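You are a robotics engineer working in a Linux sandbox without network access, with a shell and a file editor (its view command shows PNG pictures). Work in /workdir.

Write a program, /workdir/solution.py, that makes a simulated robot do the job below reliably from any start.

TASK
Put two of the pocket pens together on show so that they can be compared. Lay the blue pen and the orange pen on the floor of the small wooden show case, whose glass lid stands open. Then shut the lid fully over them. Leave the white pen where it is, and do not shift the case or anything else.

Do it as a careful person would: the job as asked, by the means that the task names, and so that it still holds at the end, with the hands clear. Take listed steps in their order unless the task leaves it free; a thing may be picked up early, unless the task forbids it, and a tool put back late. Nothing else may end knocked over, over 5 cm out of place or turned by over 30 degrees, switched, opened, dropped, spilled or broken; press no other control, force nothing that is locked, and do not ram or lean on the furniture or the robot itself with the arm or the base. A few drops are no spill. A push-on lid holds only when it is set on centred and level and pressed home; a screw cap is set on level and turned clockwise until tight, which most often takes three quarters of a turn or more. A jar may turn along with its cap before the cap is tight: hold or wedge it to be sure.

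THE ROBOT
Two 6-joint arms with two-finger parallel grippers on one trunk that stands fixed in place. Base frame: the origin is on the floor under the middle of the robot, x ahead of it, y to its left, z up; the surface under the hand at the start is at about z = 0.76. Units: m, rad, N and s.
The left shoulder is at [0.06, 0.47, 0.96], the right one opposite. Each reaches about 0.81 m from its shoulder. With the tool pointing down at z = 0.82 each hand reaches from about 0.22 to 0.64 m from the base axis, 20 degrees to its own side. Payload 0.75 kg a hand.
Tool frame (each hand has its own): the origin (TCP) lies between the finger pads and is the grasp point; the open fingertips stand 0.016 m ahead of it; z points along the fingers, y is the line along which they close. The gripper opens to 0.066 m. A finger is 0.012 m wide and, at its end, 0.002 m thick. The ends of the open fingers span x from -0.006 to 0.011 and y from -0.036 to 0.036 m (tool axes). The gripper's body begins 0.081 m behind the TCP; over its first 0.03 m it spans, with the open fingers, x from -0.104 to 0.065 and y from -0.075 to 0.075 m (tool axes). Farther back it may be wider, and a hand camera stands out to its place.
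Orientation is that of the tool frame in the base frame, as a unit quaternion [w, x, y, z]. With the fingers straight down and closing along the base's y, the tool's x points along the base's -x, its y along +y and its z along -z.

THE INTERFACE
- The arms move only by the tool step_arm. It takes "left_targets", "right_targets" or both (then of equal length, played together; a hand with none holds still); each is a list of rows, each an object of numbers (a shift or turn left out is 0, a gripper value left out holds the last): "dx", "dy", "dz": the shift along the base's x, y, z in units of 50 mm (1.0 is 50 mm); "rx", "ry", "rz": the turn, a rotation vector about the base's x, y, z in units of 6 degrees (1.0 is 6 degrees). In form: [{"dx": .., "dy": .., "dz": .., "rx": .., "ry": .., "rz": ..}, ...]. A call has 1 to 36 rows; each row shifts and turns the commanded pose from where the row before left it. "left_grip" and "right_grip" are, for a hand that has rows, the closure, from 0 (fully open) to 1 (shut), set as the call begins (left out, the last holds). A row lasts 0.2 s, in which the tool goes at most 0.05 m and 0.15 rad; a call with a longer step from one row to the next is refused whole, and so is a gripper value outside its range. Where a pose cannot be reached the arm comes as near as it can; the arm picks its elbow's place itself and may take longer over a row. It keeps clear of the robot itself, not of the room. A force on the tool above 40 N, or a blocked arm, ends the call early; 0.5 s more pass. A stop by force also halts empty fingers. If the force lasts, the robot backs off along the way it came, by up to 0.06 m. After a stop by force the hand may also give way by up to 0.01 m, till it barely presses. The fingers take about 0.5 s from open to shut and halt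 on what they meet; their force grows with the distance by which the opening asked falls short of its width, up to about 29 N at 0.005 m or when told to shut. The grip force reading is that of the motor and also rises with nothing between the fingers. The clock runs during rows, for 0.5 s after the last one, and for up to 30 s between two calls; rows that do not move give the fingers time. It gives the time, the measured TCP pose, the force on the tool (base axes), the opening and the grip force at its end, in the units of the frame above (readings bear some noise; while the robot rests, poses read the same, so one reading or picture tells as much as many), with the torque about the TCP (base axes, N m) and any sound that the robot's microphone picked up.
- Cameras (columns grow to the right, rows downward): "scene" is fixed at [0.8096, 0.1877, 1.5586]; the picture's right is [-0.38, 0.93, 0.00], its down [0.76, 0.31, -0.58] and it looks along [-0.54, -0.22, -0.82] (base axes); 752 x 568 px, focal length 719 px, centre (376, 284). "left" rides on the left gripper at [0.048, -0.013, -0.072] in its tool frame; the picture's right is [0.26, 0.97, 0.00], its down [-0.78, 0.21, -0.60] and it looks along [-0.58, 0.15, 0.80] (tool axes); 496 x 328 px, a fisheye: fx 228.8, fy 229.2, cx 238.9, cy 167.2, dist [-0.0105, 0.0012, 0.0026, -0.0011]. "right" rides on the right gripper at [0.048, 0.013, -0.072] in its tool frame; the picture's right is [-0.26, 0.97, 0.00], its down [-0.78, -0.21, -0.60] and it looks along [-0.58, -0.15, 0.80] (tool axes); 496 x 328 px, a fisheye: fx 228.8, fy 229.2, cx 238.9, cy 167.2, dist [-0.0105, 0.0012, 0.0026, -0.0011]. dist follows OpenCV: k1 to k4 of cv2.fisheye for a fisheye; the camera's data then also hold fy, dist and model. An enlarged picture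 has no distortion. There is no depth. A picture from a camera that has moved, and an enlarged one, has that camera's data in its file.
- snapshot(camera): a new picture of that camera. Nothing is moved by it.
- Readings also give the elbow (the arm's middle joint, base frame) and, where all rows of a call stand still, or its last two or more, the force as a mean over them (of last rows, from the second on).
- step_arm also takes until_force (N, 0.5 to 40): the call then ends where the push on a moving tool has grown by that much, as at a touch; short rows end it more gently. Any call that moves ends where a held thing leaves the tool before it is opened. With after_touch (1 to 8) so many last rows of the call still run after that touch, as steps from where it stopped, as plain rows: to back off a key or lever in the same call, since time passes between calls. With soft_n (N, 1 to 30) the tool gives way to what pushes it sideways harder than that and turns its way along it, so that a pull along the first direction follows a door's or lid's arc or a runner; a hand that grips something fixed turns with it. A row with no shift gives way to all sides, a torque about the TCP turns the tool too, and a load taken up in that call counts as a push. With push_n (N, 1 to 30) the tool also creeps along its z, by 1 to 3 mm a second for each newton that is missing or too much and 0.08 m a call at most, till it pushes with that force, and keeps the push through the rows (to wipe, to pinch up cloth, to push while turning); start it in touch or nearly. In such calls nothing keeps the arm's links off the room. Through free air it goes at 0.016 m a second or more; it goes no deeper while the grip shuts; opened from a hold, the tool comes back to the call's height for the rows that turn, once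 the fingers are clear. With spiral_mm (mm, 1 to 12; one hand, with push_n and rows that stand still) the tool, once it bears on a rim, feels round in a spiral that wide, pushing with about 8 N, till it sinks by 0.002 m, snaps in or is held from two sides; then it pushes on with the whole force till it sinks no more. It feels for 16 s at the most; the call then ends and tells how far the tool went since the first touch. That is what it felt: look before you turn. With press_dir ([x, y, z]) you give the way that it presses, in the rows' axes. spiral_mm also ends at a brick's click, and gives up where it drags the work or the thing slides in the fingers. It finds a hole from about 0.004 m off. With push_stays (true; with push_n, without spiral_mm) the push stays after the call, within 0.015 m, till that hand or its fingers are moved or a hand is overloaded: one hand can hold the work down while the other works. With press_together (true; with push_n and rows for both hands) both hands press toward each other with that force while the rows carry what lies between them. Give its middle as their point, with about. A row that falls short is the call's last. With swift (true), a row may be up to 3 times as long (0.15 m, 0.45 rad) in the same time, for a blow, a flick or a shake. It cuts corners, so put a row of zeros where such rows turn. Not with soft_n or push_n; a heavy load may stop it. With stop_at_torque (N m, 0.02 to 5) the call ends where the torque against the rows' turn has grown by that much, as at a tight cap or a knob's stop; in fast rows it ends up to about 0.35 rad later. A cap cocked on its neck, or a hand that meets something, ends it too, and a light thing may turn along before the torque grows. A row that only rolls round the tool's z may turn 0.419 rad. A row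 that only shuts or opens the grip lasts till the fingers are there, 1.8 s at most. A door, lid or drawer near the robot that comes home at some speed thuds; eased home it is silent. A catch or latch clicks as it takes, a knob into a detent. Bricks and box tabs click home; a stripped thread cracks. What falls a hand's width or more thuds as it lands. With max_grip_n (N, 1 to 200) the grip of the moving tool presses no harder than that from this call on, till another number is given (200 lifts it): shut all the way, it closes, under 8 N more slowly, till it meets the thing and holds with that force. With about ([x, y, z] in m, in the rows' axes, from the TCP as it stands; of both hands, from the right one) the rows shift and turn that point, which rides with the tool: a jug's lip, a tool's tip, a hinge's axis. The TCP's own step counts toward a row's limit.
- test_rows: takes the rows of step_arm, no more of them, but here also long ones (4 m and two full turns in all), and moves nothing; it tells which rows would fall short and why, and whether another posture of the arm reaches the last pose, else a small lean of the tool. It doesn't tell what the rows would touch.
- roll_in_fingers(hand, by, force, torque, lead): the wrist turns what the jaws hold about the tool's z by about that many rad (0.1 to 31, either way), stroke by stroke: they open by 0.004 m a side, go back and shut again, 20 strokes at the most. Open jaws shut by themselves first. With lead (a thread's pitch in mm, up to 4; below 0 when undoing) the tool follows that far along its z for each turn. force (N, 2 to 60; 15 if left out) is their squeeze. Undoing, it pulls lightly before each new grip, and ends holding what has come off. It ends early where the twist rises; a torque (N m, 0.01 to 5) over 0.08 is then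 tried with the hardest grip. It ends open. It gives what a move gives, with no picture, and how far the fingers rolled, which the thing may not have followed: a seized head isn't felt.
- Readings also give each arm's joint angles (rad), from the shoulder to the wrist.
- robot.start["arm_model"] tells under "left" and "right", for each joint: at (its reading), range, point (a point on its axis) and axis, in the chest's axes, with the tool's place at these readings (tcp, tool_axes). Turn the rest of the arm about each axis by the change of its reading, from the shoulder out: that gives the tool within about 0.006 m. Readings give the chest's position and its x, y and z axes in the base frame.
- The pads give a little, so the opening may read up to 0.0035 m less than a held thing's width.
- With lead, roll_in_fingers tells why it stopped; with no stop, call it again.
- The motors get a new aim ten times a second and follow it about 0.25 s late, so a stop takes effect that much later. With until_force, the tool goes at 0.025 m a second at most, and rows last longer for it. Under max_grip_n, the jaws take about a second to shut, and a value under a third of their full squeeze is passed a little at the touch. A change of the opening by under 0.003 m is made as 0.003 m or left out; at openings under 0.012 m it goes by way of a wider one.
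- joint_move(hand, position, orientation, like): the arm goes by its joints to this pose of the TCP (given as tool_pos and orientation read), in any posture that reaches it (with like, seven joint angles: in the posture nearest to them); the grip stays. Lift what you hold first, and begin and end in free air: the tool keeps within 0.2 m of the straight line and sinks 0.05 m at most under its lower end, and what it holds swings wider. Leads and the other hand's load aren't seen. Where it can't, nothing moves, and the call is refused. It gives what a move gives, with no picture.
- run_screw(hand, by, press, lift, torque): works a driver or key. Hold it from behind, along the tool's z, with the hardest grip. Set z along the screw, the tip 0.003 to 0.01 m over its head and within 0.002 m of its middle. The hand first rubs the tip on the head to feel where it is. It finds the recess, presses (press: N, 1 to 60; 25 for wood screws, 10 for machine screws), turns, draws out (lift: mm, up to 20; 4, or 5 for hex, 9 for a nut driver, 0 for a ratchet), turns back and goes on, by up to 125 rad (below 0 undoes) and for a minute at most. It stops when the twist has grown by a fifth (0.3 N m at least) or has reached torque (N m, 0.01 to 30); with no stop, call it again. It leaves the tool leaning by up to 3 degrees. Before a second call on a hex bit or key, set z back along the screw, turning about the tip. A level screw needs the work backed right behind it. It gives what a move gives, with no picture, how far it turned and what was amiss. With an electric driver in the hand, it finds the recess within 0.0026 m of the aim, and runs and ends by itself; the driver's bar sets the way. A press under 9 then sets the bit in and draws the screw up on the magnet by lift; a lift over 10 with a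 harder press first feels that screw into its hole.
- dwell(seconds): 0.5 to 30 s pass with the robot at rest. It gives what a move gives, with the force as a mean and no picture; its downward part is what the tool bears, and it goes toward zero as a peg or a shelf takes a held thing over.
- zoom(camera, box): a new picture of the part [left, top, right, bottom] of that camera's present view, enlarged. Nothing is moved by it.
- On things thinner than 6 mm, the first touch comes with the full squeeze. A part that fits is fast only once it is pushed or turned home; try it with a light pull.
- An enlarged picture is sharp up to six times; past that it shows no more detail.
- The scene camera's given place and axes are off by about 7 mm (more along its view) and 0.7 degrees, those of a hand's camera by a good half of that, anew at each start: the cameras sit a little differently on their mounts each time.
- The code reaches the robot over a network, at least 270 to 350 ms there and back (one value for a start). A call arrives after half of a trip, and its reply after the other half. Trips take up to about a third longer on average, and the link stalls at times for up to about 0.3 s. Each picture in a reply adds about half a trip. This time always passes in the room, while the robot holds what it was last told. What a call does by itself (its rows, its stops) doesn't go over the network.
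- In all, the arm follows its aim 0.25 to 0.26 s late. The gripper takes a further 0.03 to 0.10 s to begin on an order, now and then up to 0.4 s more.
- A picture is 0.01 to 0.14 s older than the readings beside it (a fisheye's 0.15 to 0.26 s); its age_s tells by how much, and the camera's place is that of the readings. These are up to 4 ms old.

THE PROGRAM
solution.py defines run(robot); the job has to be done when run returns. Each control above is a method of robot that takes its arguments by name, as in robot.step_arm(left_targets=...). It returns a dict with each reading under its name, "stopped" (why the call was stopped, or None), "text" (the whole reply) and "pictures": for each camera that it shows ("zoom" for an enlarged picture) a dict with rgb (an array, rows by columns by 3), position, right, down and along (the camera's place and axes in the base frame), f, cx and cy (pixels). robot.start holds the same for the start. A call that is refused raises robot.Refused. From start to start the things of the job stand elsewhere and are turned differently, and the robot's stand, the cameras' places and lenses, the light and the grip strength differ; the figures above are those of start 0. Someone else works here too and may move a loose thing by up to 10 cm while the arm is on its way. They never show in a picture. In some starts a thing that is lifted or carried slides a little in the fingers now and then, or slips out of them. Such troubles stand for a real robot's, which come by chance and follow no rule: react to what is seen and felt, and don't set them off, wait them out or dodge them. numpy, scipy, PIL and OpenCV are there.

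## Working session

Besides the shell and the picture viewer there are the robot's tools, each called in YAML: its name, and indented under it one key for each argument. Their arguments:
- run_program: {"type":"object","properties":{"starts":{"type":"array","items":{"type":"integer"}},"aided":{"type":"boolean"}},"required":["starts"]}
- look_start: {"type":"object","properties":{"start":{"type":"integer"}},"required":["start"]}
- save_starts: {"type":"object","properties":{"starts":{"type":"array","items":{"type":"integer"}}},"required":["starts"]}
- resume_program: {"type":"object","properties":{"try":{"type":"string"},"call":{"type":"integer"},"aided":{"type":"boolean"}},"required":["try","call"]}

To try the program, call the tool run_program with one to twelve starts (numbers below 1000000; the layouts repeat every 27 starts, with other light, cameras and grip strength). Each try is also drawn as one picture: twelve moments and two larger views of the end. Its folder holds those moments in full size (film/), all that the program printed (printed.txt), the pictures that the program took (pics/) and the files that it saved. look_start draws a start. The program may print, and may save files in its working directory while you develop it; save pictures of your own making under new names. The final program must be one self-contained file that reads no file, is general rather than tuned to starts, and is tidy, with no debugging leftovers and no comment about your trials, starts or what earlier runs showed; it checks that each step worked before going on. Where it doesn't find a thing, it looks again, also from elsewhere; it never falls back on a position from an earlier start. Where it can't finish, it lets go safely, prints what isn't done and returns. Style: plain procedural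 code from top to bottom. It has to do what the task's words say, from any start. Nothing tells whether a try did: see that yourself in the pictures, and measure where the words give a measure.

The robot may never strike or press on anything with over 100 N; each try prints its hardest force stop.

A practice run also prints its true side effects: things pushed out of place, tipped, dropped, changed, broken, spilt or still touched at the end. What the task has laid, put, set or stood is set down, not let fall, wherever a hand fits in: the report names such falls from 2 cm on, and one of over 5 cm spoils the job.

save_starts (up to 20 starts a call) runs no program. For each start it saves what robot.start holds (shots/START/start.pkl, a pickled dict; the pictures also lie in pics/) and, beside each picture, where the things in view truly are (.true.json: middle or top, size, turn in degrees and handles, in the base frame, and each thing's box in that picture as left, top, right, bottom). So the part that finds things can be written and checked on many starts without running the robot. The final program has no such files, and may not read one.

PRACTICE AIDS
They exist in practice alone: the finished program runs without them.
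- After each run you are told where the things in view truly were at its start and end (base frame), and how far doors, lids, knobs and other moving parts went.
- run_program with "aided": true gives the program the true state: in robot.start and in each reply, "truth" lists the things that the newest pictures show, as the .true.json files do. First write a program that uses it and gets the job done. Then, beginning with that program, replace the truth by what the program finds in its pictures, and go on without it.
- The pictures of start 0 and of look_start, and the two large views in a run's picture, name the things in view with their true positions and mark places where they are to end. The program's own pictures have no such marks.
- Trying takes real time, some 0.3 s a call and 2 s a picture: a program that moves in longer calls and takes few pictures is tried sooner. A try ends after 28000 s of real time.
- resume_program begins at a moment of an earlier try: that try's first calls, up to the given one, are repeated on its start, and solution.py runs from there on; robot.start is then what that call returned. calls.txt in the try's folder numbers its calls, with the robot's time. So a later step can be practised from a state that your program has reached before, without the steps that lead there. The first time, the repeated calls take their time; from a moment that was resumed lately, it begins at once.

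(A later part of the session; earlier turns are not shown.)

View /workdir/dev/m1.png

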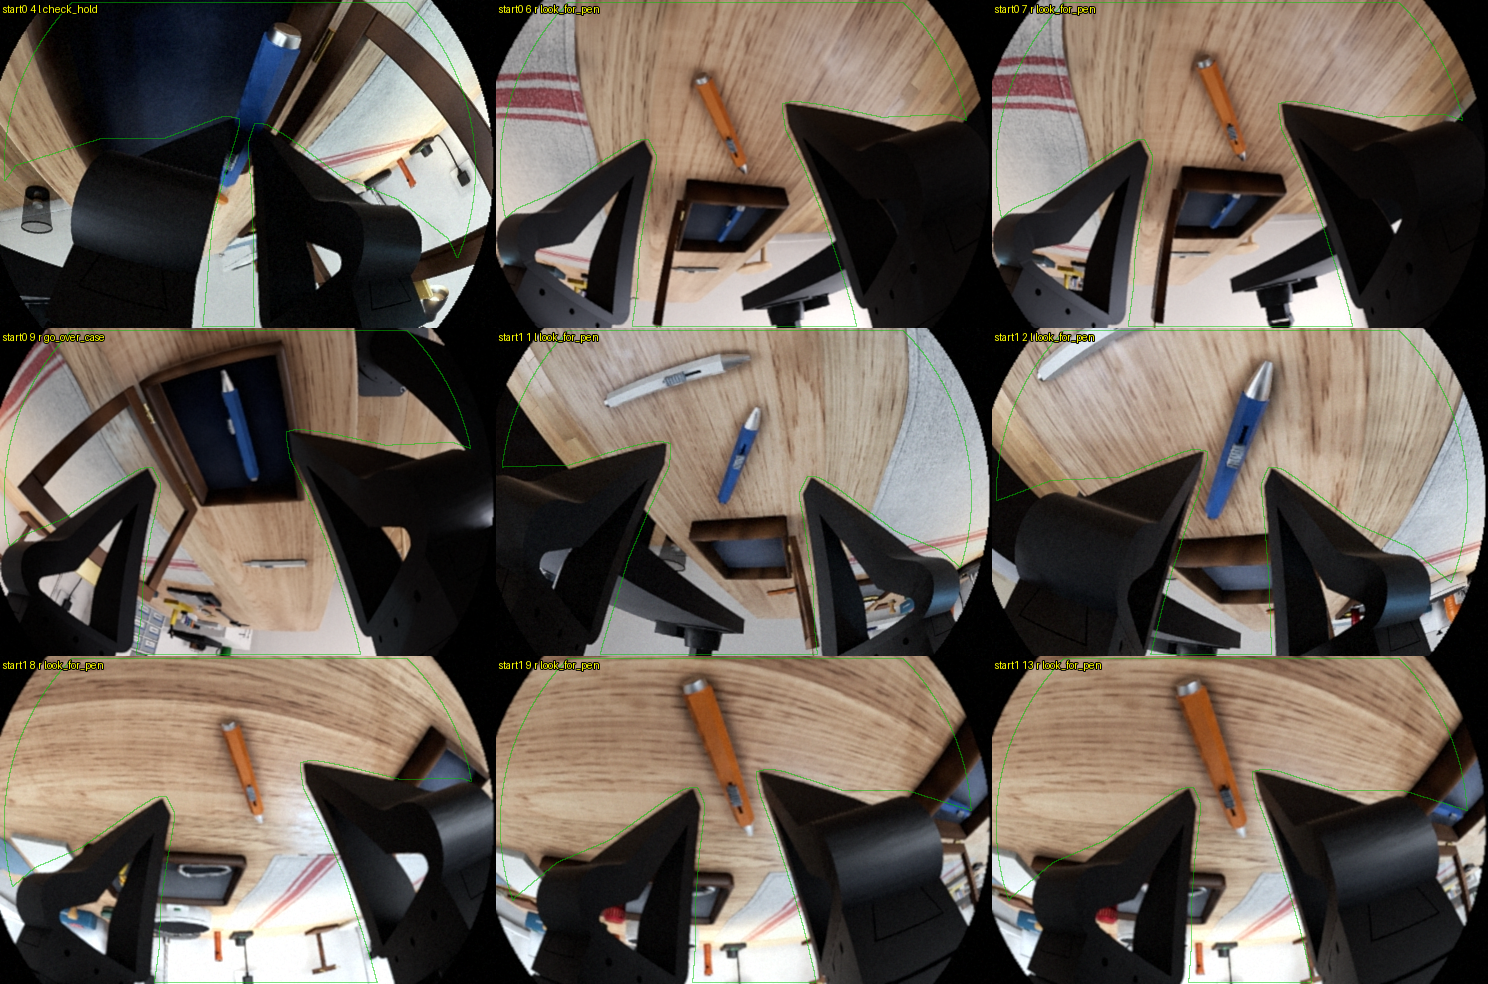

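```bash
cd /workdir && wc -l src/*.py && cat src/a_geometry.py src/b_vision.py
```

```text
  126 src/a_geometry.py
  314 src/b_vision.py
  194 src/c_arms.py
  365 src/d_task.py
   64 src/z_debug.py
 1063 total
"""Lay the blue and the orange pen in the show case, then ease its lid shut.

A pose is [x, y, z, heading, lean, roll]: the tool points down with its camera looking along the
heading, leans back from the heading by lean, and is tipped to the side by roll.
The case's frame has its origin on the table under the case's middle and x toward the hinge.
A box is (centre, axes, half sizes).
"""
import cv2
import numpy as np
from scipy.ndimage import map_coordinates
from scipy.spatial.transform import Rotation

DEG = np.pi / 180
UP = np.array([0.0, 0.0, 1.0])
TABLE = 0.76

CASE_HALF = np.array([0.056, 0.0732])
FLOOR_HALF = np.array([0.0477, 0.065])
FLOOR_Z, RIM_Z = 0.0056, 0.0235
HINGE = np.array([0.057, 0.0, 0.026])
LID_OPEN, LID_LENGTH, LID_BAR, TAB_END = 100 * DEG, 0.1135, 0.011, 0.128

COLOURS = ("blue", "orange")
PEN_HALF = np.array([0.055, 0.006, 0.0055])
BARREL = (-0.053, 0.035)
SLIDER = (-0.003, 0.021)

SIDE = {"left": 1, "right": -1}
JOINTS = [0, 1, 3, 4, 5, 6]
JOINT_PLAY = np.array([0.0035, 0.017, 0.007, 0.003, 0.005, 0.004])
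REACH, WRIST = 0.58, 0.2
WIDE, PICK_OPENING, RELEASE_OPENING = 0.066, 0.030, 0.021
GRIP_OFFSET, CARRY_HEIGHT = 0.010, 0.038
PAD_X, TIP_Z = 0.0028, 0.0165
# A finger's cross-sections: the distance from its tip, its limits in x, and its inner and outer face.
FINGER = [(0, -0.0046, 0.0046, 0, 0.004), (0.01, -0.0085, 0.007, 0.001, 0.008), (0.02, -0.0123, 0.009, 0.0023, 0.012),
          (0.04, -0.02, 0.0131, 0.0046, 0.02), (0.055, -0.027, 0.02, 0.006, 0.03), (0.07, -0.03, 0.022, 0.007, 0.04),
          (0.09, -0.03, 0.022, 0.007, 0.04)]


# ---------------------------------------------------------------- geometry

def rotation(vector):
    return cv2.Rodrigues(np.array(vector, float))[0]


def rotation_vector(matrix):
    return Rotation.from_matrix(matrix).as_rotvec()


def about_z(angle):
    return rotation([0, 0, angle])


def level(heading):
    return np.array([np.cos(heading), np.sin(heading), 0.0])


def unit(v):
    return v / np.linalg.norm(v, axis=-1, keepdims=True)


def wrap(angle, period=2 * np.pi):
    return (angle + period / 2) % period - period / 2


def grid(*axes):
    return np.stack(np.meshgrid(*axes, indexing="ij"), -1).reshape(-1, len(axes))


def span(half, step):
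    return np.linspace(-half, half, 2 * int(round(half / step)) + 1)


def tool_axes(pose):
    return about_z(pose[3]) @ rotation([pose[5], 0, 0]) @ rotation([0, -pose[4], 0]) * [-1, 1, -1]


def raised(pose, height):
    return pose + [0, 0, height, 0, 0, 0]


def box(low, high, origin=np.zeros(3), axes=np.eye(3)):
    low, high = np.array(low), np.array(high)
    return origin + axes @ (low + high) / 2, axes, (high - low) / 2


def box_distance(points, centre, axes, half):
    beyond = np.abs((points - centre) @ axes) - half
    return np.linalg.norm(np.maximum(beyond, 0), axis=-1) + np.minimum(beyond.max(-1), 0)


def lid_axes(angle):
    """Along the lid from its hinge, along the hinge, and out of the lid's top."""
    c, s = np.cos(angle), np.sin(angle)
    return np.array([[-c, 0, s], [0, -1, 0], [s, 0, c]]).T


def lid_bars(angle):
    a, b, y, w = 0.0018, LID_LENGTH, CASE_HALF[1], LID_BAR
    bars = [(a, a + w, -y, y), (b - w, b, -y, y), (a, b, -y, w - y), (a, b, y - w, y)]
    return [box([a0, y0, 0.0014], [a1, y1, 0.008], HINGE, lid_axes(angle)) for a0, a1, y0, y1 in bars]


def case_walls():
    (x, y), (X, Y) = FLOOR_HALF, CASE_HALF
    walls = [(-X, -x, -Y, Y), (x, X, -Y, Y), (-X, X, -Y, -y), (-X, X, y, Y)]
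    return [box([x0, y0, FLOOR_Z], [x1, y1, RIM_Z]) for x0, x1, y0, y1 in walls]


def finger_sections(opening, side):
    """Points on cross-sections of one finger, from its tip back, in the tool frame."""
    return np.array([grid(PAD_X + np.linspace(x0, x1, 5), side * (opening / 2 + np.linspace(y0, y1, 3)), [TIP_Z - back])
                     for back, x0, x1, y0, y1 in FINGER])


def hand_points(opening):
    """Points on the fingers, their rail, both camera housings and the wrist, in the tool frame."""
    parts = [finger_sections(opening, side).reshape(-1, 3) for side in (-1, 1)]
    parts.append(grid(span(0.027, 0.018), span(0.075, 0.015), [-0.077, -0.106]))
    parts.append(grid(np.linspace(-0.104, -0.04, 5), span(0.022, 0.015), [-0.088, -0.115, -0.14]))
    parts.append(grid([0.04, 0.064], span(0.025, 0.015), [-0.072, -0.1]))
    parts.append(grid(span(0.035, 0.035), span(0.035, 0.035), [-0.13, -0.16, -0.19, -0.22]))
    return np.vstack(parts)


# ---------------------------------------------------------------- pictures

def camera_pose(picture):
    return np.c_[picture["right"], picture["down"], picture["along"]], np.array(picture["position"])


def pixels(picture, camera, points):
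    p = (points - camera[1]) @ camera[0]
    if picture.get("model") == "fisheye":
        radius = np.maximum(np.hypot(p[..., 0], p[..., 1]), 1e-9)
        angle = np.arctan2(radius, p[..., 2])
        scale = angle * np.polyval([*picture["dist"][::-1], 1], np.minimum(angle, 1.4) ** 2) / radius
    else:
        scale = 1 / np.maximum(p[..., 2], 1e-4)
    return np.stack([picture["cx"] + picture["f"] * scale * p[..., 0],
                     picture["cy"] + picture.get("fy", picture["f"]) * scale * p[..., 1]], -1)


def sample(image, uv):
    return map_coordinates(image, [uv[..., 1], uv[..., 0]], order=1, mode="nearest")


def picture_mask(picture, mount=None, opening=None):
    """1 where the picture shows the room, 0 on its border and, for a hand's camera, on the fingers."""
    rows, columns = picture["rgb"].shape[:2]
    mask = np.ones((rows, columns), np.uint8)
    if mount is not None:
        for side in (-1, 1):
            uv = np.round(pixels(picture, mount, finger_sections(opening, side))).astype(np.int32)
            for near, far in zip(uv, uv[1:]):
                cv2.fillConvexPoly(mask, cv2.convexHull(np.r_[near, far]), 0)
        mask = cv2.erode(mask, np.ones((7, 7), np.uint8))
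    if picture.get("model") == "fisheye":
        v, u = np.mgrid[:rows, :columns]
        mask[np.hypot(u - picture["cx"], v - picture["cy"]) > 1.03 * picture["f"]] = 0
    mask[:2] = mask[-2:] = mask[:, :2] = mask[:, -2:] = 0
    return mask.astype(np.float32)


def make_view(picture, camera, mask):
    """A picture with its camera's pose, its mask and its colours as shares of the table's colour."""
    rgb = cv2.GaussianBlur(picture["rgb"].astype(np.float32), (0, 0), 0.6)
    uv = pixels(picture, camera, grid(np.arange(0.28, 0.58, 0.006), span(0.36, 0.006), [TABLE]))
    uv = np.round(uv[sample(mask, uv) > 0.99]).astype(int)
    colours = rgb[uv[:, 1], uv[:, 0]] if len(uv) > 100 else rgb[mask > 0]
    brightness, warmth = colours.sum(1), colours[:, 0] / (colours[:, 2] + 1)
    colours = colours[(brightness >= 0.6 * np.percentile(brightness, 90)) & (warmth >= np.percentile(warmth, 20))]
    wood = np.percentile(colours, 60, axis=0) if len(colours) else rgb.max((0, 1))
    return dict(picture, camera=camera, mask=mask, shares=(rgb / (wood + 1e-3)).astype(np.float32))


# ---------------------------------------------------------------- fitting a shape's edges to a picture

def hidden(boxes, eye, points):
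    """Whether the line of sight through each point meets one of the boxes."""
    met = np.zeros(len(points), bool)
    for centre, axes, half in boxes:
        start, ray = (eye - centre) @ axes, (points - eye) @ axes
        ray[np.abs(ray) < 1e-9] = 1e-9
        a, b = (-half - start) / ray, (half - start) / ray
        met |= np.minimum(a, b).max(1) < np.maximum(a, b).min(1)
    return met


def outline(boxes, eye, others=()):
    """Points along the boxes' long edges that stand against the background, and the way out from each."""
    points, outward = [], []
    for centre, axes, half in boxes:
        e = (eye - centre) @ axes
        for k, si, sj in grid([0, 1, 2], [-1, 1], [-1, 1]):
            i, j = (k + 1) % 3, (k + 2) % 3
            if half[k] < 0.02 or (si * e[i] > half[i]) == (sj * e[j] > half[j]):
                continue
            along = span(half[k] - 0.005, 0.004)
            p = np.zeros((len(along), 3))
            p[:, k], p[:, i], p[:, j] = along, si * half[i], sj * half[j]
            d = unit(np.cross(np.eye(3)[k], p - e))
            points.append(centre + p @ axes.T)
            outward.append(d * np.sign(d[:, i] * si + d[:, j] * sj)[:, None] @ axes.T)
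    points, outward, every = np.vstack(points), np.vstack(outward), [*boxes, *others]
    free = ~hidden(every, eye, points + 0.002 * outward) & ~hidden(every, eye, points + 0.005 * outward)
    return points[free], outward[free]


def case_edges(eye, angle):
    """The case's outline (kind 0) and, under an open lid, the border of its felt (kind 1)."""
    lid = lid_bars(angle)
    p, d = outline([box([*-CASE_HALF, 0], [*CASE_HALF, RIM_Z]), *lid], eye)
    outer = ((p[:, 0] > 0.001 - CASE_HALF[0]) | (p[:, 2] > RIM_Z + 0.001)) & (p[:, 2] > 0.001)
    q, e = outline(case_walls(), eye, lid)
    inner = (np.abs(q[:, :2]) < FLOOR_HALF + 1e-4).all(1) & (angle > 60 * DEG)
    return np.r_[p[outer], q[inner]], np.r_[d[outer], e[inner]], np.repeat([0, 1], [outer.sum(), inner.sum()])


def case_images(view):
    """For each kind of edge, an image that is dark on the case's wood and bright beside it."""
    shares = np.maximum(view["shares"], 0)
    felt = np.clip(0.65 * np.sqrt(shares[..., 2]) - 1.3 * np.sqrt(shares[..., 0]), -0.5, 0) + 0.5
    return [np.minimum(shares[..., 1:].min(2), 1), felt]


def finger_edges(eye):
    """The outline of the open fingers' ends."""
    points, outward = [], []
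    for side in (-1, 1):
        corners = np.array([[0.0131, 0.02, -0.04], [0.0046, 0.004, 0], [0.0046, 0, 0], [-0.0046, 0, 0],
                            [-0.02, 0.0046, -0.04]])
        corners = (corners + [PAD_X, WIDE / 2, TIP_Z]) * [1, side, 1]
        for k, count, end in [(0, 14, 0.06), (2, 5, 0.15), (3, 10, 0.06)]:
            edge = corners[k + 1] - corners[k]
            p = corners[k] + np.linspace(end, 1 - end, count)[:, None] * edge
            d = unit(np.cross(edge, p - eye))
            points.append(p)
            outward.append(d * np.sign(((p - [0, side * (WIDE / 2 + 0.005), -0.01]) * d).sum(1))[:, None])
    return np.vstack(points), np.vstack(outward), np.zeros(sum(map(len, points)), int)


def sample_kinds(images, kinds, uv):
    values = np.zeros(uv.shape[:-1])
    for k, image in enumerate(images):
        values[kinds == k] = sample(image, uv[kinds == k])
    return values


def edge_contrast(view, images, edges, camera, shifts, depth):
    """The mean contrast across a shape's edges for each shift of the shape."""
    points, outward, kinds = edges
    moved, out = points[:, None] + shifts, depth * outward[:, None]
    a, b = pixels(view, camera, moved + out), pixels(view, camera, moved - out)
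    seen = sample(view["mask"], a) * sample(view["mask"], b)
    contrast = np.clip(sample_kinds(images, kinds, a) - sample_kinds(images, kinds, b), -0.3, 0.5)
    return (seen * contrast).sum(0) / (seen.sum(0) + 0.15 * len(points) + 1e-6)


def nearest_edges(view, images, kinds, uv, normals, reach):
    """How far along each normal the picture steps from dark to bright, whether it does, and whether it is in view."""
    steps = span(np.ceil(reach) + 2, 0.5)
    lines = uv[:, None] + steps[:, None] * normals[:, None]
    values, shown = sample_kinds(images, kinds, lines), sample(view["mask"], lines) > 0.99
    rise, steps, i = values[:, 6:] - values[:, :-6], steps[3:-3], np.arange(len(uv))
    merit = rise * np.exp(-0.25 * (steps / reach) ** 2) * (values[:, :-6] < 0.6) * shown[:, 6:] * shown[:, :-6]
    k = np.clip(merit.argmax(1), 1, len(steps) - 2)
    k = np.clip(k + np.argmax([rise[i, k - 1], rise[i, k], rise[i, k + 1]], 0) - 1, 1, len(steps) - 2)
    a, b, c = rise[i, k - 1], rise[i, k], rise[i, k + 1]
    offsets = steps[k] + 0.5 * np.clip(0.5 * (a - c) / np.minimum(a - 2 * b + c, -1e-6), -1, 1)
    seen = sample(view["mask"], uv - 2 * normals) * sample(view["mask"], uv + 2 * normals) > 0.99
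    return offsets, seen & (b > 0.1), seen


def fit_edges(view, images, edges_from, camera, prior, spread, reaches):
    """Move the camera, in the shape's frame, till the shape's edges lie on the picture's.

    Gives the camera, the number of edge points that fit and their share of those in view.
    """
    stiffness = 1 / np.repeat(spread, 3) ** 2
    for reach in reaches:
        points, outward, kinds = edges_from(camera[1])
        uv = pixels(view, camera, points)
        normals = unit(pixels(view, camera, points + 1e-4 * outward) - uv)
        offsets, found, seen = nearest_edges(view, images, kinds, uv, normals, reach)
        slopes = np.stack([((pixels(view, camera, points @ rotation(d[3:]).T + d[:3]) - uv) * normals).sum(1) / 1e-5
                           for d in 1e-5 * np.eye(6)], 1)
        turn = prior[0] @ camera[0].T
        drift, step = np.r_[prior[1] - turn @ camera[1], rotation_vector(turn)], np.zeros(6)
        for scale in (reach, reach / 2, max(1.2, reach / 3)):
            weighted = slopes.T * found / (1 + ((offsets - slopes @ step) / scale) ** 2) ** 2 / 9
            step = np.linalg.solve(weighted @ slopes + np.diag(stiffness), weighted @ offsets - stiffness * drift)
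        back = rotation(-step[3:])
        camera = back @ camera[0], back @ (camera[1] - step[:3])
    fitting = (found & (np.abs(offsets - slopes @ step) < 1.5)).sum()
    return camera, fitting, fitting / max(seen.sum(), 1)


def fit_mount(picture, rgb, mount):
    """A hand camera's true place on the gripper, from the open fingers, and the number of points that fit."""
    brightness = cv2.GaussianBlur(rgb.astype(np.float32).max(2), (0, 0), 0.6)
    images = [np.minimum(brightness / (np.percentile(brightness[:200, 100:400], 70) + 1), 1)]
    view, steps = dict(picture, mask=picture_mask(picture)), span(0.012, 0.0015)
    shifts = grid(steps, steps, steps)
    shift = shifts[edge_contrast(view, images, finger_edges(mount[1]), mount, shifts, 0.0012).argmax()]
    return fit_edges(view, images, finger_edges, (mount[0], mount[1] - shift), mount, [0.005, 0.004], [5, 4, 3, 3])[:2]


def in_case_frame(case, camera):
    return case["axes"].T @ camera[0], case["axes"].T @ (camera[1] - case["origin"])


def search_case(view, case, half, step, turns):
    """The best match of the case within half of its given place: (contrast, case)."""
    images, shifts, best = case_images(view), grid(span(half[0], step), span(half[1], step), [0]), (-1, case)
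    for turn in turns:
        turned = dict(case, axes=about_z(turn) @ case["axes"])
        camera = in_case_frame(turned, view["camera"])
        edges = [part[::2] for part in case_edges(camera[1], case["lid"])]
        contrast = edge_contrast(view, images, edges, camera, shifts, max(0.003, 0.7 * step))
        if contrast.max() > best[0]:
            best = contrast.max(), dict(turned, origin=case["origin"] + turned["axes"] @ shifts[contrast.argmax()])
    return best


def fit_case(view, case, half=0.03):
    """The camera's true pose in the frame of a case that stands near its given place, or None."""
    case = search_case(view, case, (half, half), 0.003, np.array([-4, 0, 4]) * DEG)[1]
    camera = in_case_frame(case, view["camera"])
    per_metre = view["f"] / np.linalg.norm(camera[1])
    reaches = [max(2.5, r * per_metre) for r in (0.008, 0.008, 0.006, 0.004, 0.003, 0.002, 0.002)]
    camera, fitting, share = fit_edges(view, case_images(view), lambda eye: case_edges(eye, case["lid"]),
                                       camera, camera, [0.012, 0.05], reaches)
    return camera if fitting >= 50 and share >= 0.55 else None


def find_case(view):
    """The open case anywhere on the table before the robot, or None."""
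    middle = dict(origin=np.array([0.42, 0.0, TABLE]), axes=np.eye(3), lid=LID_OPEN)
    case = search_case(view, middle, (0.18, 0.26), 0.008, span(32 * DEG, 8 * DEG))[1]
    fitted = fit_case(view, case, 0.012)
    if fitted is None:
        return None
    axes = view["camera"][0] @ fitted[0].T
    eye, sight = view["camera"][1], -axes @ fitted[1]
    return dict(case, origin=eye + sight * (TABLE - eye[2]) / sight[2], axes=about_z(rotation_vector(axes)[2]))


# ---------------------------------------------------------------- finding a pen

def colour_image(view, colour):
    red, green, blue = np.moveaxis(view["shares"], 2, 0)
    if colour == "white":
        return np.clip(np.minimum(blue - 1.08 * red, green - 0.75), 0, 0.2) * 2
    return np.clip(blue - 1.8 * red if colour == "blue" else red - 1.5 * blue, 0, 0.4)


def search_pen(view, colour, centre, half):
    """The level bar of this colour that stands out most within half of the centre: (contrast, place, heading)."""
    step = 0.002
    xs, ys = span(half[0], step), span(half[1], step)
    places = centre + grid(xs, ys, [0]).reshape(len(xs), len(ys), 3)
    uv = pixels(view, view["camera"], places)
    seen = sample(view["mask"], uv)
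    tint = sample(colour_image(view, colour), uv) * seen
    dx, dy = np.meshgrid(span(0.046, step), span(0.046, step), indexing="ij")
    best = (-1, centre, 0)
    for heading in np.arange(0, 180, 6) * DEG:
        along, across = dx * np.cos(heading) + dy * np.sin(heading), dy * np.cos(heading) - dx * np.sin(heading)
        means = []
        for middle, width, unseen in [(0, 0.004, 0.25), (-0.014, 0.004, 0.02), (0.014, 0.004, 0.02)]:
            band = ((np.abs(along) < 0.042) & (np.abs(across - middle) < width)).astype(np.float32)
            total, area = (cv2.filter2D(a, -1, band, borderType=cv2.BORDER_CONSTANT) for a in (tint, seen))
            means.append(total / (area + unseen * band.sum()))
        contrast = means[0] - np.maximum(means[1], means[2])
        if contrast.max() > best[0]:
            best = contrast.max(), places.reshape(-1, 3)[contrast.argmax()], heading
    return best


def pen_strip(view, image, centre, heading):
    """The image and the mask on a level strip along a pen, in steps of a millimetre."""
    along, across = span(0.085, 0.001), span(0.013, 0.001)
    places = centre + along[:, None, None] * level(heading) + across[:, None] * level(heading + np.pi / 2)
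    uv = pixels(view, view["camera"], places)
    return along, across, sample(image, uv), sample(view["mask"], uv) > 0.99


def centre_line(view, colour, centre, heading):
    """Lay a line that runs roughly along a pen on the middle of its barrel."""
    image = colour_image(view, colour)
    for _ in range(3):
        along, across, tint, seen = pen_strip(view, image, centre, heading)
        on = seen & (tint > max(0.03, 0.4 * np.percentile(tint * seen, 93)))
        rows = (on.sum(1) >= 4) & seen[:, 5:-5].all(1)
        if rows.sum() < 15:
            break
        middles = (across[on.argmax(1)] + across[::-1][on[:, ::-1].argmax(1)]) / 2
        for _ in range(2):
            slope, offset = np.polyfit(along[rows], middles[rows], 1)
            misfit = np.abs(middles - offset - slope * along)
            rows &= misfit <= max(0.001, np.percentile(misfit[rows], 75))
        centre, heading = centre + offset * level(heading + np.pi / 2), heading + np.arctan(slope)
    return centre, heading


def match_pen(view, colour, centre, heading, ways, scales):
    """Slide a pen's pattern of barrel, slider and tip along a line, either way round and at these scales."""
    along, across, tint, seen = pen_strip(view, colour_image(view, colour), centre, heading)
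    core = seen & (np.abs(across) < 0.0035)
    tint = np.minimum(tint / max(0.05, 0.7 * np.percentile(tint * core, 96)), 1)
    tint = (tint * core).sum(1) / np.maximum(core.sum(1), 1)
    shares = np.stack([pen_strip(view, view["shares"][..., k], centre, heading)[2] for k in range(3)], -1)
    inner = shares[:, np.abs(across) < 0.0015].mean(1)
    unlike = np.minimum(*[np.linalg.norm(inner - shares[:, edge].mean(1), axis=1) for edge in ([0, 1], [-2, -1])])
    solid, shown = np.minimum(unlike / 0.25, 1), core.sum(1) >= 3
    tries = grid(span(0.035, 0.001), ways, scales)
    at = (along - tries[:, :1]) * tries[:, 1:2] / tries[:, 2:]
    barrel, slider, whole = (np.clip(np.minimum(at - a, b - at) / 0.003 + 0.5, 0, 1)
                             for a, b in (BARREL, SLIDER, (-0.056, 0.05)))
    misfit = (tint - barrel + 0.6 * slider) ** 2 @ shown + 0.4 * (solid - whole) ** 2 @ (shown & seen.all(1))
    best = (misfit + 30 * (tries[:, 2] - 1) ** 2).argmin()
    shift, way, scale = tries[best]
    return dict(centre=centre + shift * level(heading), heading=heading + np.pi * (way < 0), scale=scale,
                seen=barrel[best] @ shown / barrel[best].sum(), misfit=misfit[best] / max(whole[best] @ shown, 1))


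def find_pen(view, colour, centre, half):
    """A pen that lies with its axis at the centre's height: its middle, the heading of its tip and more; or None."""
    contrast, place, heading = search_pen(view, colour, centre + 0.003 * UP, half)
    if contrast < 0.06:
        return None
    if colour == "white":
        return dict(centre=place - 0.003 * UP, heading=heading)
    pen = match_pen(view, colour, *centre_line(view, colour, place, heading), [-1, 1], np.arange(0.76, 1.35, 0.02))
    pen.update(centre=pen["centre"] - 0.003 * UP, contrast=contrast)
    return pen if pen["seen"] > 0.3 else None
```

```bash
cd /workdir && cat src/c_arms.py src/z_debug.py && cat dev/build.sh dev/ed.py dev/lg.sh
```

```text
# ---------------------------------------------------------------- moving an arm

def forward(model, joints):
    """The tool's place and axes, and the arm's Jacobian, at these joint angles."""
    axes, origin, hinges, pivots = np.eye(3), model["chest"], [], []
    for j, angle in zip(JOINTS, joints):
        hinge, pivot = unit(np.array(model["axis"][j])), np.array(model["point"][j])
        hinges.append(axes @ hinge)
        pivots.append(axes @ pivot + origin)
        axes = axes @ rotation(hinge * (angle - model["at"][j]))
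        origin = pivots[-1] - axes @ pivot
    place = axes @ model["tcp"] + origin
    return place, axes @ np.transpose(model["tool_axes"]), np.c_[np.cross(hinges, place - pivots), hinges].T


def inverse(model, place, axes, joints):
    for _ in range(20):
        now_place, now_axes, jacobian = forward(model, joints)
        error = np.r_[place - now_place, rotation_vector(axes @ now_axes.T)]
        if np.abs(error).max() < 1e-5:
            return joints
        joints = joints + np.clip(np.linalg.solve(jacobian.T @ jacobian + 1e-6 * np.eye(6), jacobian.T @ error), -0.2, 0.2)
    raise RuntimeError("a pose is out of reach")


def read_tool(job, hand):
    w, x, y, z = job["reply"][hand + "_orientation"]
    return np.array(job["reply"][hand + "_tool_pos"]), Rotation.from_quat([x, y, z, w]).as_matrix()


def read_joints(job, hand):
    return np.array(job["reply"][hand + "_joint angles"])[JOINTS]


def true_tool(job, hand):
    """The tool's place and axes: its reading with the error that the camera has measured taken out."""
    place, axes = read_tool(job, hand)
    return place + job[hand]["shift"], job[hand]["turn"] @ axes


def usable_heading(hand, heading):
    """The heading as an angle round the middle of the wrist's range."""
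    middle = -SIDE[hand] * 40 * DEG
    return middle + wrap(heading - middle)


def present_pose(job, hand):
    place, axes = true_tool(job, hand)
    heading, roll, pitch = Rotation.from_matrix(axes * [-1, 1, -1]).as_euler("ZXY")
    return np.r_[place, usable_heading(hand, heading), -pitch, roll]


def distance(a, b):
    """How far two poses are apart, a turn counted as the way that a point 0.2 m out goes."""
    return max(np.linalg.norm((b - a)[:3]), 0.2 * np.linalg.norm((b - a)[3:]))


def between(poses, step):
    return [pose for a, b in zip(poses, poses[1:]) for pose in np.linspace(a, b, int(distance(a, b) / step) + 2)[1:]]


def send(job, hand, rows, opening=None):
    for first in range(0, len(rows), 36):
        options = {hand + "_targets": [dict(zip(("dx", "dy", "dz", "rx", "ry", "rz"), map(float, row)))
                                       for row in rows[first:first + 36]]}
        if opening is not None:
            options[hand + "_grip"] = 1 - opening / WIDE
        job["reply"] = job["robot"].step_arm(**options)
        if job["reply"]["stopped"]:
            raise RuntimeError(f"the {hand} arm was stopped: {job['reply']['stopped']}")


def set_opening(job, hand, opening):
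    if abs(job["reply"][hand + "_opening"] - opening) > 0.002:
        send(job, hand, np.zeros((2, 6)), opening)


def rows_between(a, b):
    row = np.r_[(b[0] - a[0]) / 0.05, rotation_vector(b[1] @ a[1].T) / (6 * DEG)]
    parts = int(max(np.linalg.norm(row[:3]) / 0.95, np.linalg.norm(row[3:]) / 1.4)) + 1
    return [row / parts] * parts


def move(job, hand, poses, speed=0.12, pressing=False):
    """Go through the poses. Friction holds each joint back, so its aim leads by its play, the way it turns."""
    arm, (place, axes) = job[hand], read_tool(job, hand)
    joints, lead, run, rows = read_joints(job, hand), arm["lead"], np.zeros(6), []
    model_place, model_axes, _ = forward(arm["model"], joints)
    aim = forward(arm["model"], joints + lead)
    for pose in between([present_pose(job, hand), *poses], 0.2 * speed):
        goal = inverse(arm["model"], pose[:3] - arm["shift"] - place + model_place,
                       arm["turn"].T @ tool_axes(pose) @ axes.T @ model_axes, joints)
        step, joints = goal - joints, goal
        run = np.where(step * run < 0, step, run + step)
        lead = np.clip(lead + 8 * step, -JOINT_PLAY, JOINT_PLAY)
        last, aim = aim, forward(arm["model"], joints + lead)
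        rows += rows_between(last, aim)
    arm["lead"] = np.zeros(6)
    send(job, hand, rows + [np.zeros(6)])
    over = read_joints(job, hand) - joints
    free = np.where(np.abs(run + over) > 0.003, np.sign(run + over) * JOINT_PLAY, np.clip(lead - over, -JOINT_PLAY, JOINT_PLAY))
    arm["lead"] = lead - over if pressing else free


def settle(job, hand, poses, speed=0.12, tolerance=0.002):
    """Go through the poses and correct the last one by the readings."""
    move(job, hand, poses, speed)
    for _ in range(3):
        if np.linalg.norm((present_pose(job, hand) - poses[-1])[:3]) <= tolerance:
            break
        move(job, hand, poses[-1:], speed)


def touch_down(job, hand, pose):
    """Sink gently toward the pose till the fingertips rest, then stop pressing; gives how far above the pose that is."""
    arm, height = job[hand], present_pose(job, hand)[2] - pose[2]
    for aim in [h for h in (0.03, 0.02, 0.01) if h < height - 0.005] + [-0.001, -0.004, -0.007, -0.01, -0.013]:
        move(job, hand, [raised(pose, aim)], 0.03, pressing=True)
        before, height = height, present_pose(job, hand)[2] - pose[2]
        if height - aim > (0.0025 if before - height < 0.0015 else 0.007):
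            break
    joints = read_joints(job, hand)
    rows, arm["lead"] = rows_between(forward(arm["model"], joints + arm["lead"]), forward(arm["model"], joints)), np.zeros(6)
    send(job, hand, rows)
    return height


# ---------------------------------------------------------------- keeping clear of things

def pen_box(pen):
    return pen["centre"], about_z(pen["heading"]), PEN_HALF


def obstacles(job, hand, without=None):
    """The case, its lid, the pens and the beam that the arms stand on."""
    case = job["case"]
    lid = box([0, -CASE_HALF[1], 0], [TAB_END, CASE_HALF[1], 0.008], HINGE, lid_axes(case["lid"]))
    boxes = [(case["origin"] + case["axes"] @ c, case["axes"] @ axes, half) for c, axes, half in [lid, *case_walls()]]
    return boxes + [pen_box(pen) for colour, pen in job["pens"].items() if colour != without] + [beam(job, hand)]


def beam(job, hand):
    return box([-0.2, -0.7, 0.805], [0.172, 0.7, 0.87], job[hand]["shift"])


def clearance(poses, points, boxes):
    """The least gap between tool points and boxes over the poses, less a margin that grows away from the tips."""
    margin = 0.002 + 0.06 * np.linalg.norm(points - TIP_Z * UP, axis=1)
    moved = np.array([pose[:3] + points @ tool_axes(pose).T for pose in poses])
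    return min((box_distance(moved, *each) - margin).min() for each in boxes)


def spare_reach(job, hand, poses):
    """How much farther the arm could stretch at the farthest pose; below 0 also past the wrist's range."""
    model, spare = job[hand]["model"], []
    for pose in poses:
        arm = pose[:3] - job[hand]["shift"] - WRIST * tool_axes(pose)[:, 2] - model["chest"] - model["point"][1]
        twist = abs(pose[3] - np.arctan2(arm[1], arm[0]))
        spare.append(min(REACH - np.linalg.norm(arm), 0.2 * (155 * DEG - twist)))
    return min(spare)


def travel(job, hand, goal, load=None, speed=0.12, tolerance=0.003):
    """Go to the goal by the shortest way that is clear: straight, round the lid, or over it."""
    here, case, boxes = present_pose(job, hand), job["case"], obstacles(job, hand)
    points = hand_points(job["reply"][hand + "_opening"])
    points = points if load is None else np.r_[points, load]
    ways = [[goal]]
    for x, y, share in grid([-0.04, 0, 0.06, 0.12, 0.18], span(0.2, 0.04), [0, 0.5, 1]):
        place = case["origin"] + case["axes"] @ [x, y, 0]
        ways.append([np.r_[place[:2], max(here[2], goal[2]), (here + share * (goal - here))[3:]], goal])
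    for height in (0.05, 0.1, 0.15, 0.2) if load is None else ():
        ways.append([raised(pose, max(0, TABLE + height - pose[2])) for pose in (here, goal)] + [goal])
    ways.sort(key=lambda way: sum(map(distance, [here, *way], way)))
    ways.append([raised(pose, max(0, TABLE + 0.21 - pose[2])) for pose in (here, goal)] + [goal])
    at_ends = [clearance([here, goal], points, [each]) for each in boxes]
    for way in ways:
        poses = between([here, *way], 0.012)
        if spare_reach(job, hand, poses) > -0.012 and all(clearance(poses, points, [each]) > min(0.012, gap - 0.002)
                                                          for each, gap in zip(boxes, at_ends)):
            return settle(job, hand, way, speed, tolerance)
    raise RuntimeError(f"there is no clear way for the {hand} hand")


def park(job, hand):
    """Go up and out to the arm's own side, with the fingers open."""
    here, rest = present_pose(job, hand), np.array([0.32, SIDE[hand] * 0.37, TABLE + 0.26, 0, 0, 0])
    if distance(here, rest) > 0.05:
        above = raised(here, max(0, TABLE + 0.21 - here[2]))
        above[:2] += 0.03 * unit(rest[:2] - here[:2])
        move(job, hand, [above, rest], 0.15)
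    set_opening(job, hand, WIDE)




# ======== DEBUG ========
import pickle as _pk, time as _tm
np.set_printoptions(precision=1, suppress=True, linewidth=220)
_D = dict(views=[], job=None, truth={}, n=0)
def _wrap(name, after):
    f = globals()[name]
    def g(*a, **k):
        if a and isinstance(a[0], dict) and 'robot' in a[0]: _D['job'] = a[0]
        r = f(*a, **k); after(r, *a, **k); return r
    globals()[name] = g
def _p(*a):
    s = ' '.join(map(str, a)); open('dbg.txt', 'a').write(f"{_D['job']['reply']['t']:6.1f} " + s + '\n')
def _pose(p): return f"{p[:3]*1000} {np.round(p[3:]/DEG,1)}"
def _T(n): return _D['truth'].get(n)
def _rel(job, name):
    t, c = _T(name), _T('show case')
    return None if t is None or c is None else np.r_[(np.array(t['centre']) - [*c['centre'][:2], TABLE]) * 1000, t['yaw'], t.get('tilt', 0)]
def _hv(v, job, hand):
    import inspect
    tag = [f.function for f in inspect.stack()[2:5] if f.function != 'g'][:2]
    _D['views'].append(dict(tag=tag, hand=hand, view={k: x for k, x in v.items() if k not in ('shares',)}, reply={k: x for k, x in job['reply'].items() if k != 'pictures'},
                            arm={k: x for k, x in job[hand].items() if k != 'brightest'}, case=job['case'] and dict(job['case']), pens=dict(job['pens']), truth=dict(_D['truth'])))
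    _p('view', len(_D['views']) - 1, hand, tag, 'mount', job[hand]['mount_points'], (job[hand]['mount'][1] - job[hand]['given_mount'][1]) * 1000)
_wrap('hand_view', _hv)
def _mv(r, job, hand, poses, *a, **k):
    R = job['reply']; snd = R.get('sound') or R.get('sounds') or ''
    _p('  move', hand[0], len(poses), _pose(poses[-1]), 'err', _pose(present_pose(job, hand) - poses[-1]), 'F', R[hand + '_contact_force'], 'op', R[hand + '_opening'], snd, '|'.join(l for l in R['text'].split('\n') if 'sound' in l or 'short' in l))
_wrap('move', _mv)
_wrap('touch_down', lambda r, job, hand, pose: _p('touch', round(r * 1000, 1)))
_wrap('set_opening', lambda r, job, hand, o: None if o else _p('grip', job['reply'][hand + '_opening'], job['reply'][hand + '_grasp_force']))
_wrap('calibrate', lambda r, job, hand, v, half: _p('calibrate', r, job[hand]['shift'] * 1000, rotation_vector(job[hand]['turn']) / DEG))
def _fp(p, view, colour, *a):
    job = _D['job']
    if p is None or not job['case']: return _p('find', colour, p and 'ok')
    _p('find', colour, (p['centre'] - job['case']['origin']) * 1000, round(p['heading'] / DEG), {k: round(float(x), 2) for k, x in p.items() if k not in ('centre', 'heading')}, 'true', _rel(job, colour + ' slider pen'))
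_wrap('find_pen', _fp)
_wrap('plan_grip', lambda r, job, hand, colour: _p('plan', hand, colour, round(r[0] * 1000, 1), np.array(r[1][:3]) / DEG, round(r[1][3], 3)))
def _ch(r, job, hand, colour, hold):
    place, axes = true_tool(job, hand)
    _p('hold', {k: round(float(x), 4) for k, x in hold.items()}, 'est', (place + axes @ held_pen(hold)[0] - job['case']['origin']) * 1000, 'true', _rel(job, colour + ' slider pen'))
_wrap('check_hold', _ch)
_wrap('pick_up', lambda r, job, *a: _p('picked', r))
_wrap('shut_lid', lambda r, job, hand: _p('lid', job['case']['lid'] / DEG, (_T('show case lid') or {}).get('now')))
_run = run
def run(robot):
    import traceback, builtins
    class R:
        Refused = robot.Refused
        start = robot.start
        def __getattr__(self, n):
            def f(**k):
                r = getattr(robot, n)(**k)
                for t in r.get('truth') or []: _D['truth'][t['name']] = t
                if r.get('stopped'): _p('STOPPED', r['stopped'])
                return r
            return f
    for t in robot.start.get('truth') or []: _D['truth'][t['name']] = t
    _D['job'] = dict(reply=robot.start)
    globals()['print'] = lambda *a: (_p('PRINT', *a), builtins.print(*a))
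    try: _run(R())
    except Exception: builtins.print(traceback.format_exc()[-900:])
    _pk.dump(_D['views'], open('views.pkl', 'wb'))
#!/bin/bash
cd /workdir; cat src/a_geometry.py src/b_vision.py src/c_arms.py src/d_task.py > dev/clean.py
if [ "$1" = clean ]; then cp dev/clean.py solution.py; else cat dev/clean.py src/z_debug.py > solution.py; fi
python3 -c "import ast;ast.parse(open('solution.py').read())"; wc -l solution.py
def sub(f,a,b):
    f='/workdir/src/'+{'g':'a_geometry','v':'b_vision','c':'c_arms','d':'d_task','z':'z_debug'}[f]+'.py'
    s=open(f).read(); assert s.count(a)==1,(f,a,s.count(a)); open(f,'w').write(s.replace(a,b))
def rep(f,a,b,new):
    f='/workdir/src/'+{'g':'a_geometry','v':'b_vision','c':'c_arms','d':'d_task','z':'z_debug'}[f]+'.py'
    s=open(f).read(); i=s.index(a); j=s.index(b,i+1) if b else len(s); open(f,'w').write(s[:i]+new+s[j:])
#!/bin/bash
# lg.sh run t0 t1 [grep -v pattern]
awk -v a=$2 -v b=$3 '$1>=a && $1<=b' /workdir/runs/$1/dbg.txt | grep -v -E "${4:-plan }" | sed -E "s/np.float64//g; s/ mount .*//; s/['{}]//g; s/ +/ /g; s/\[ /[/g; s/scale: /s/; s/seen: /v/; s/misfit: /m/; s/contrast: /c/; s/([0-9]\.[0-9]{4})[0-9]+/\1/g" | cut -c1-170
```

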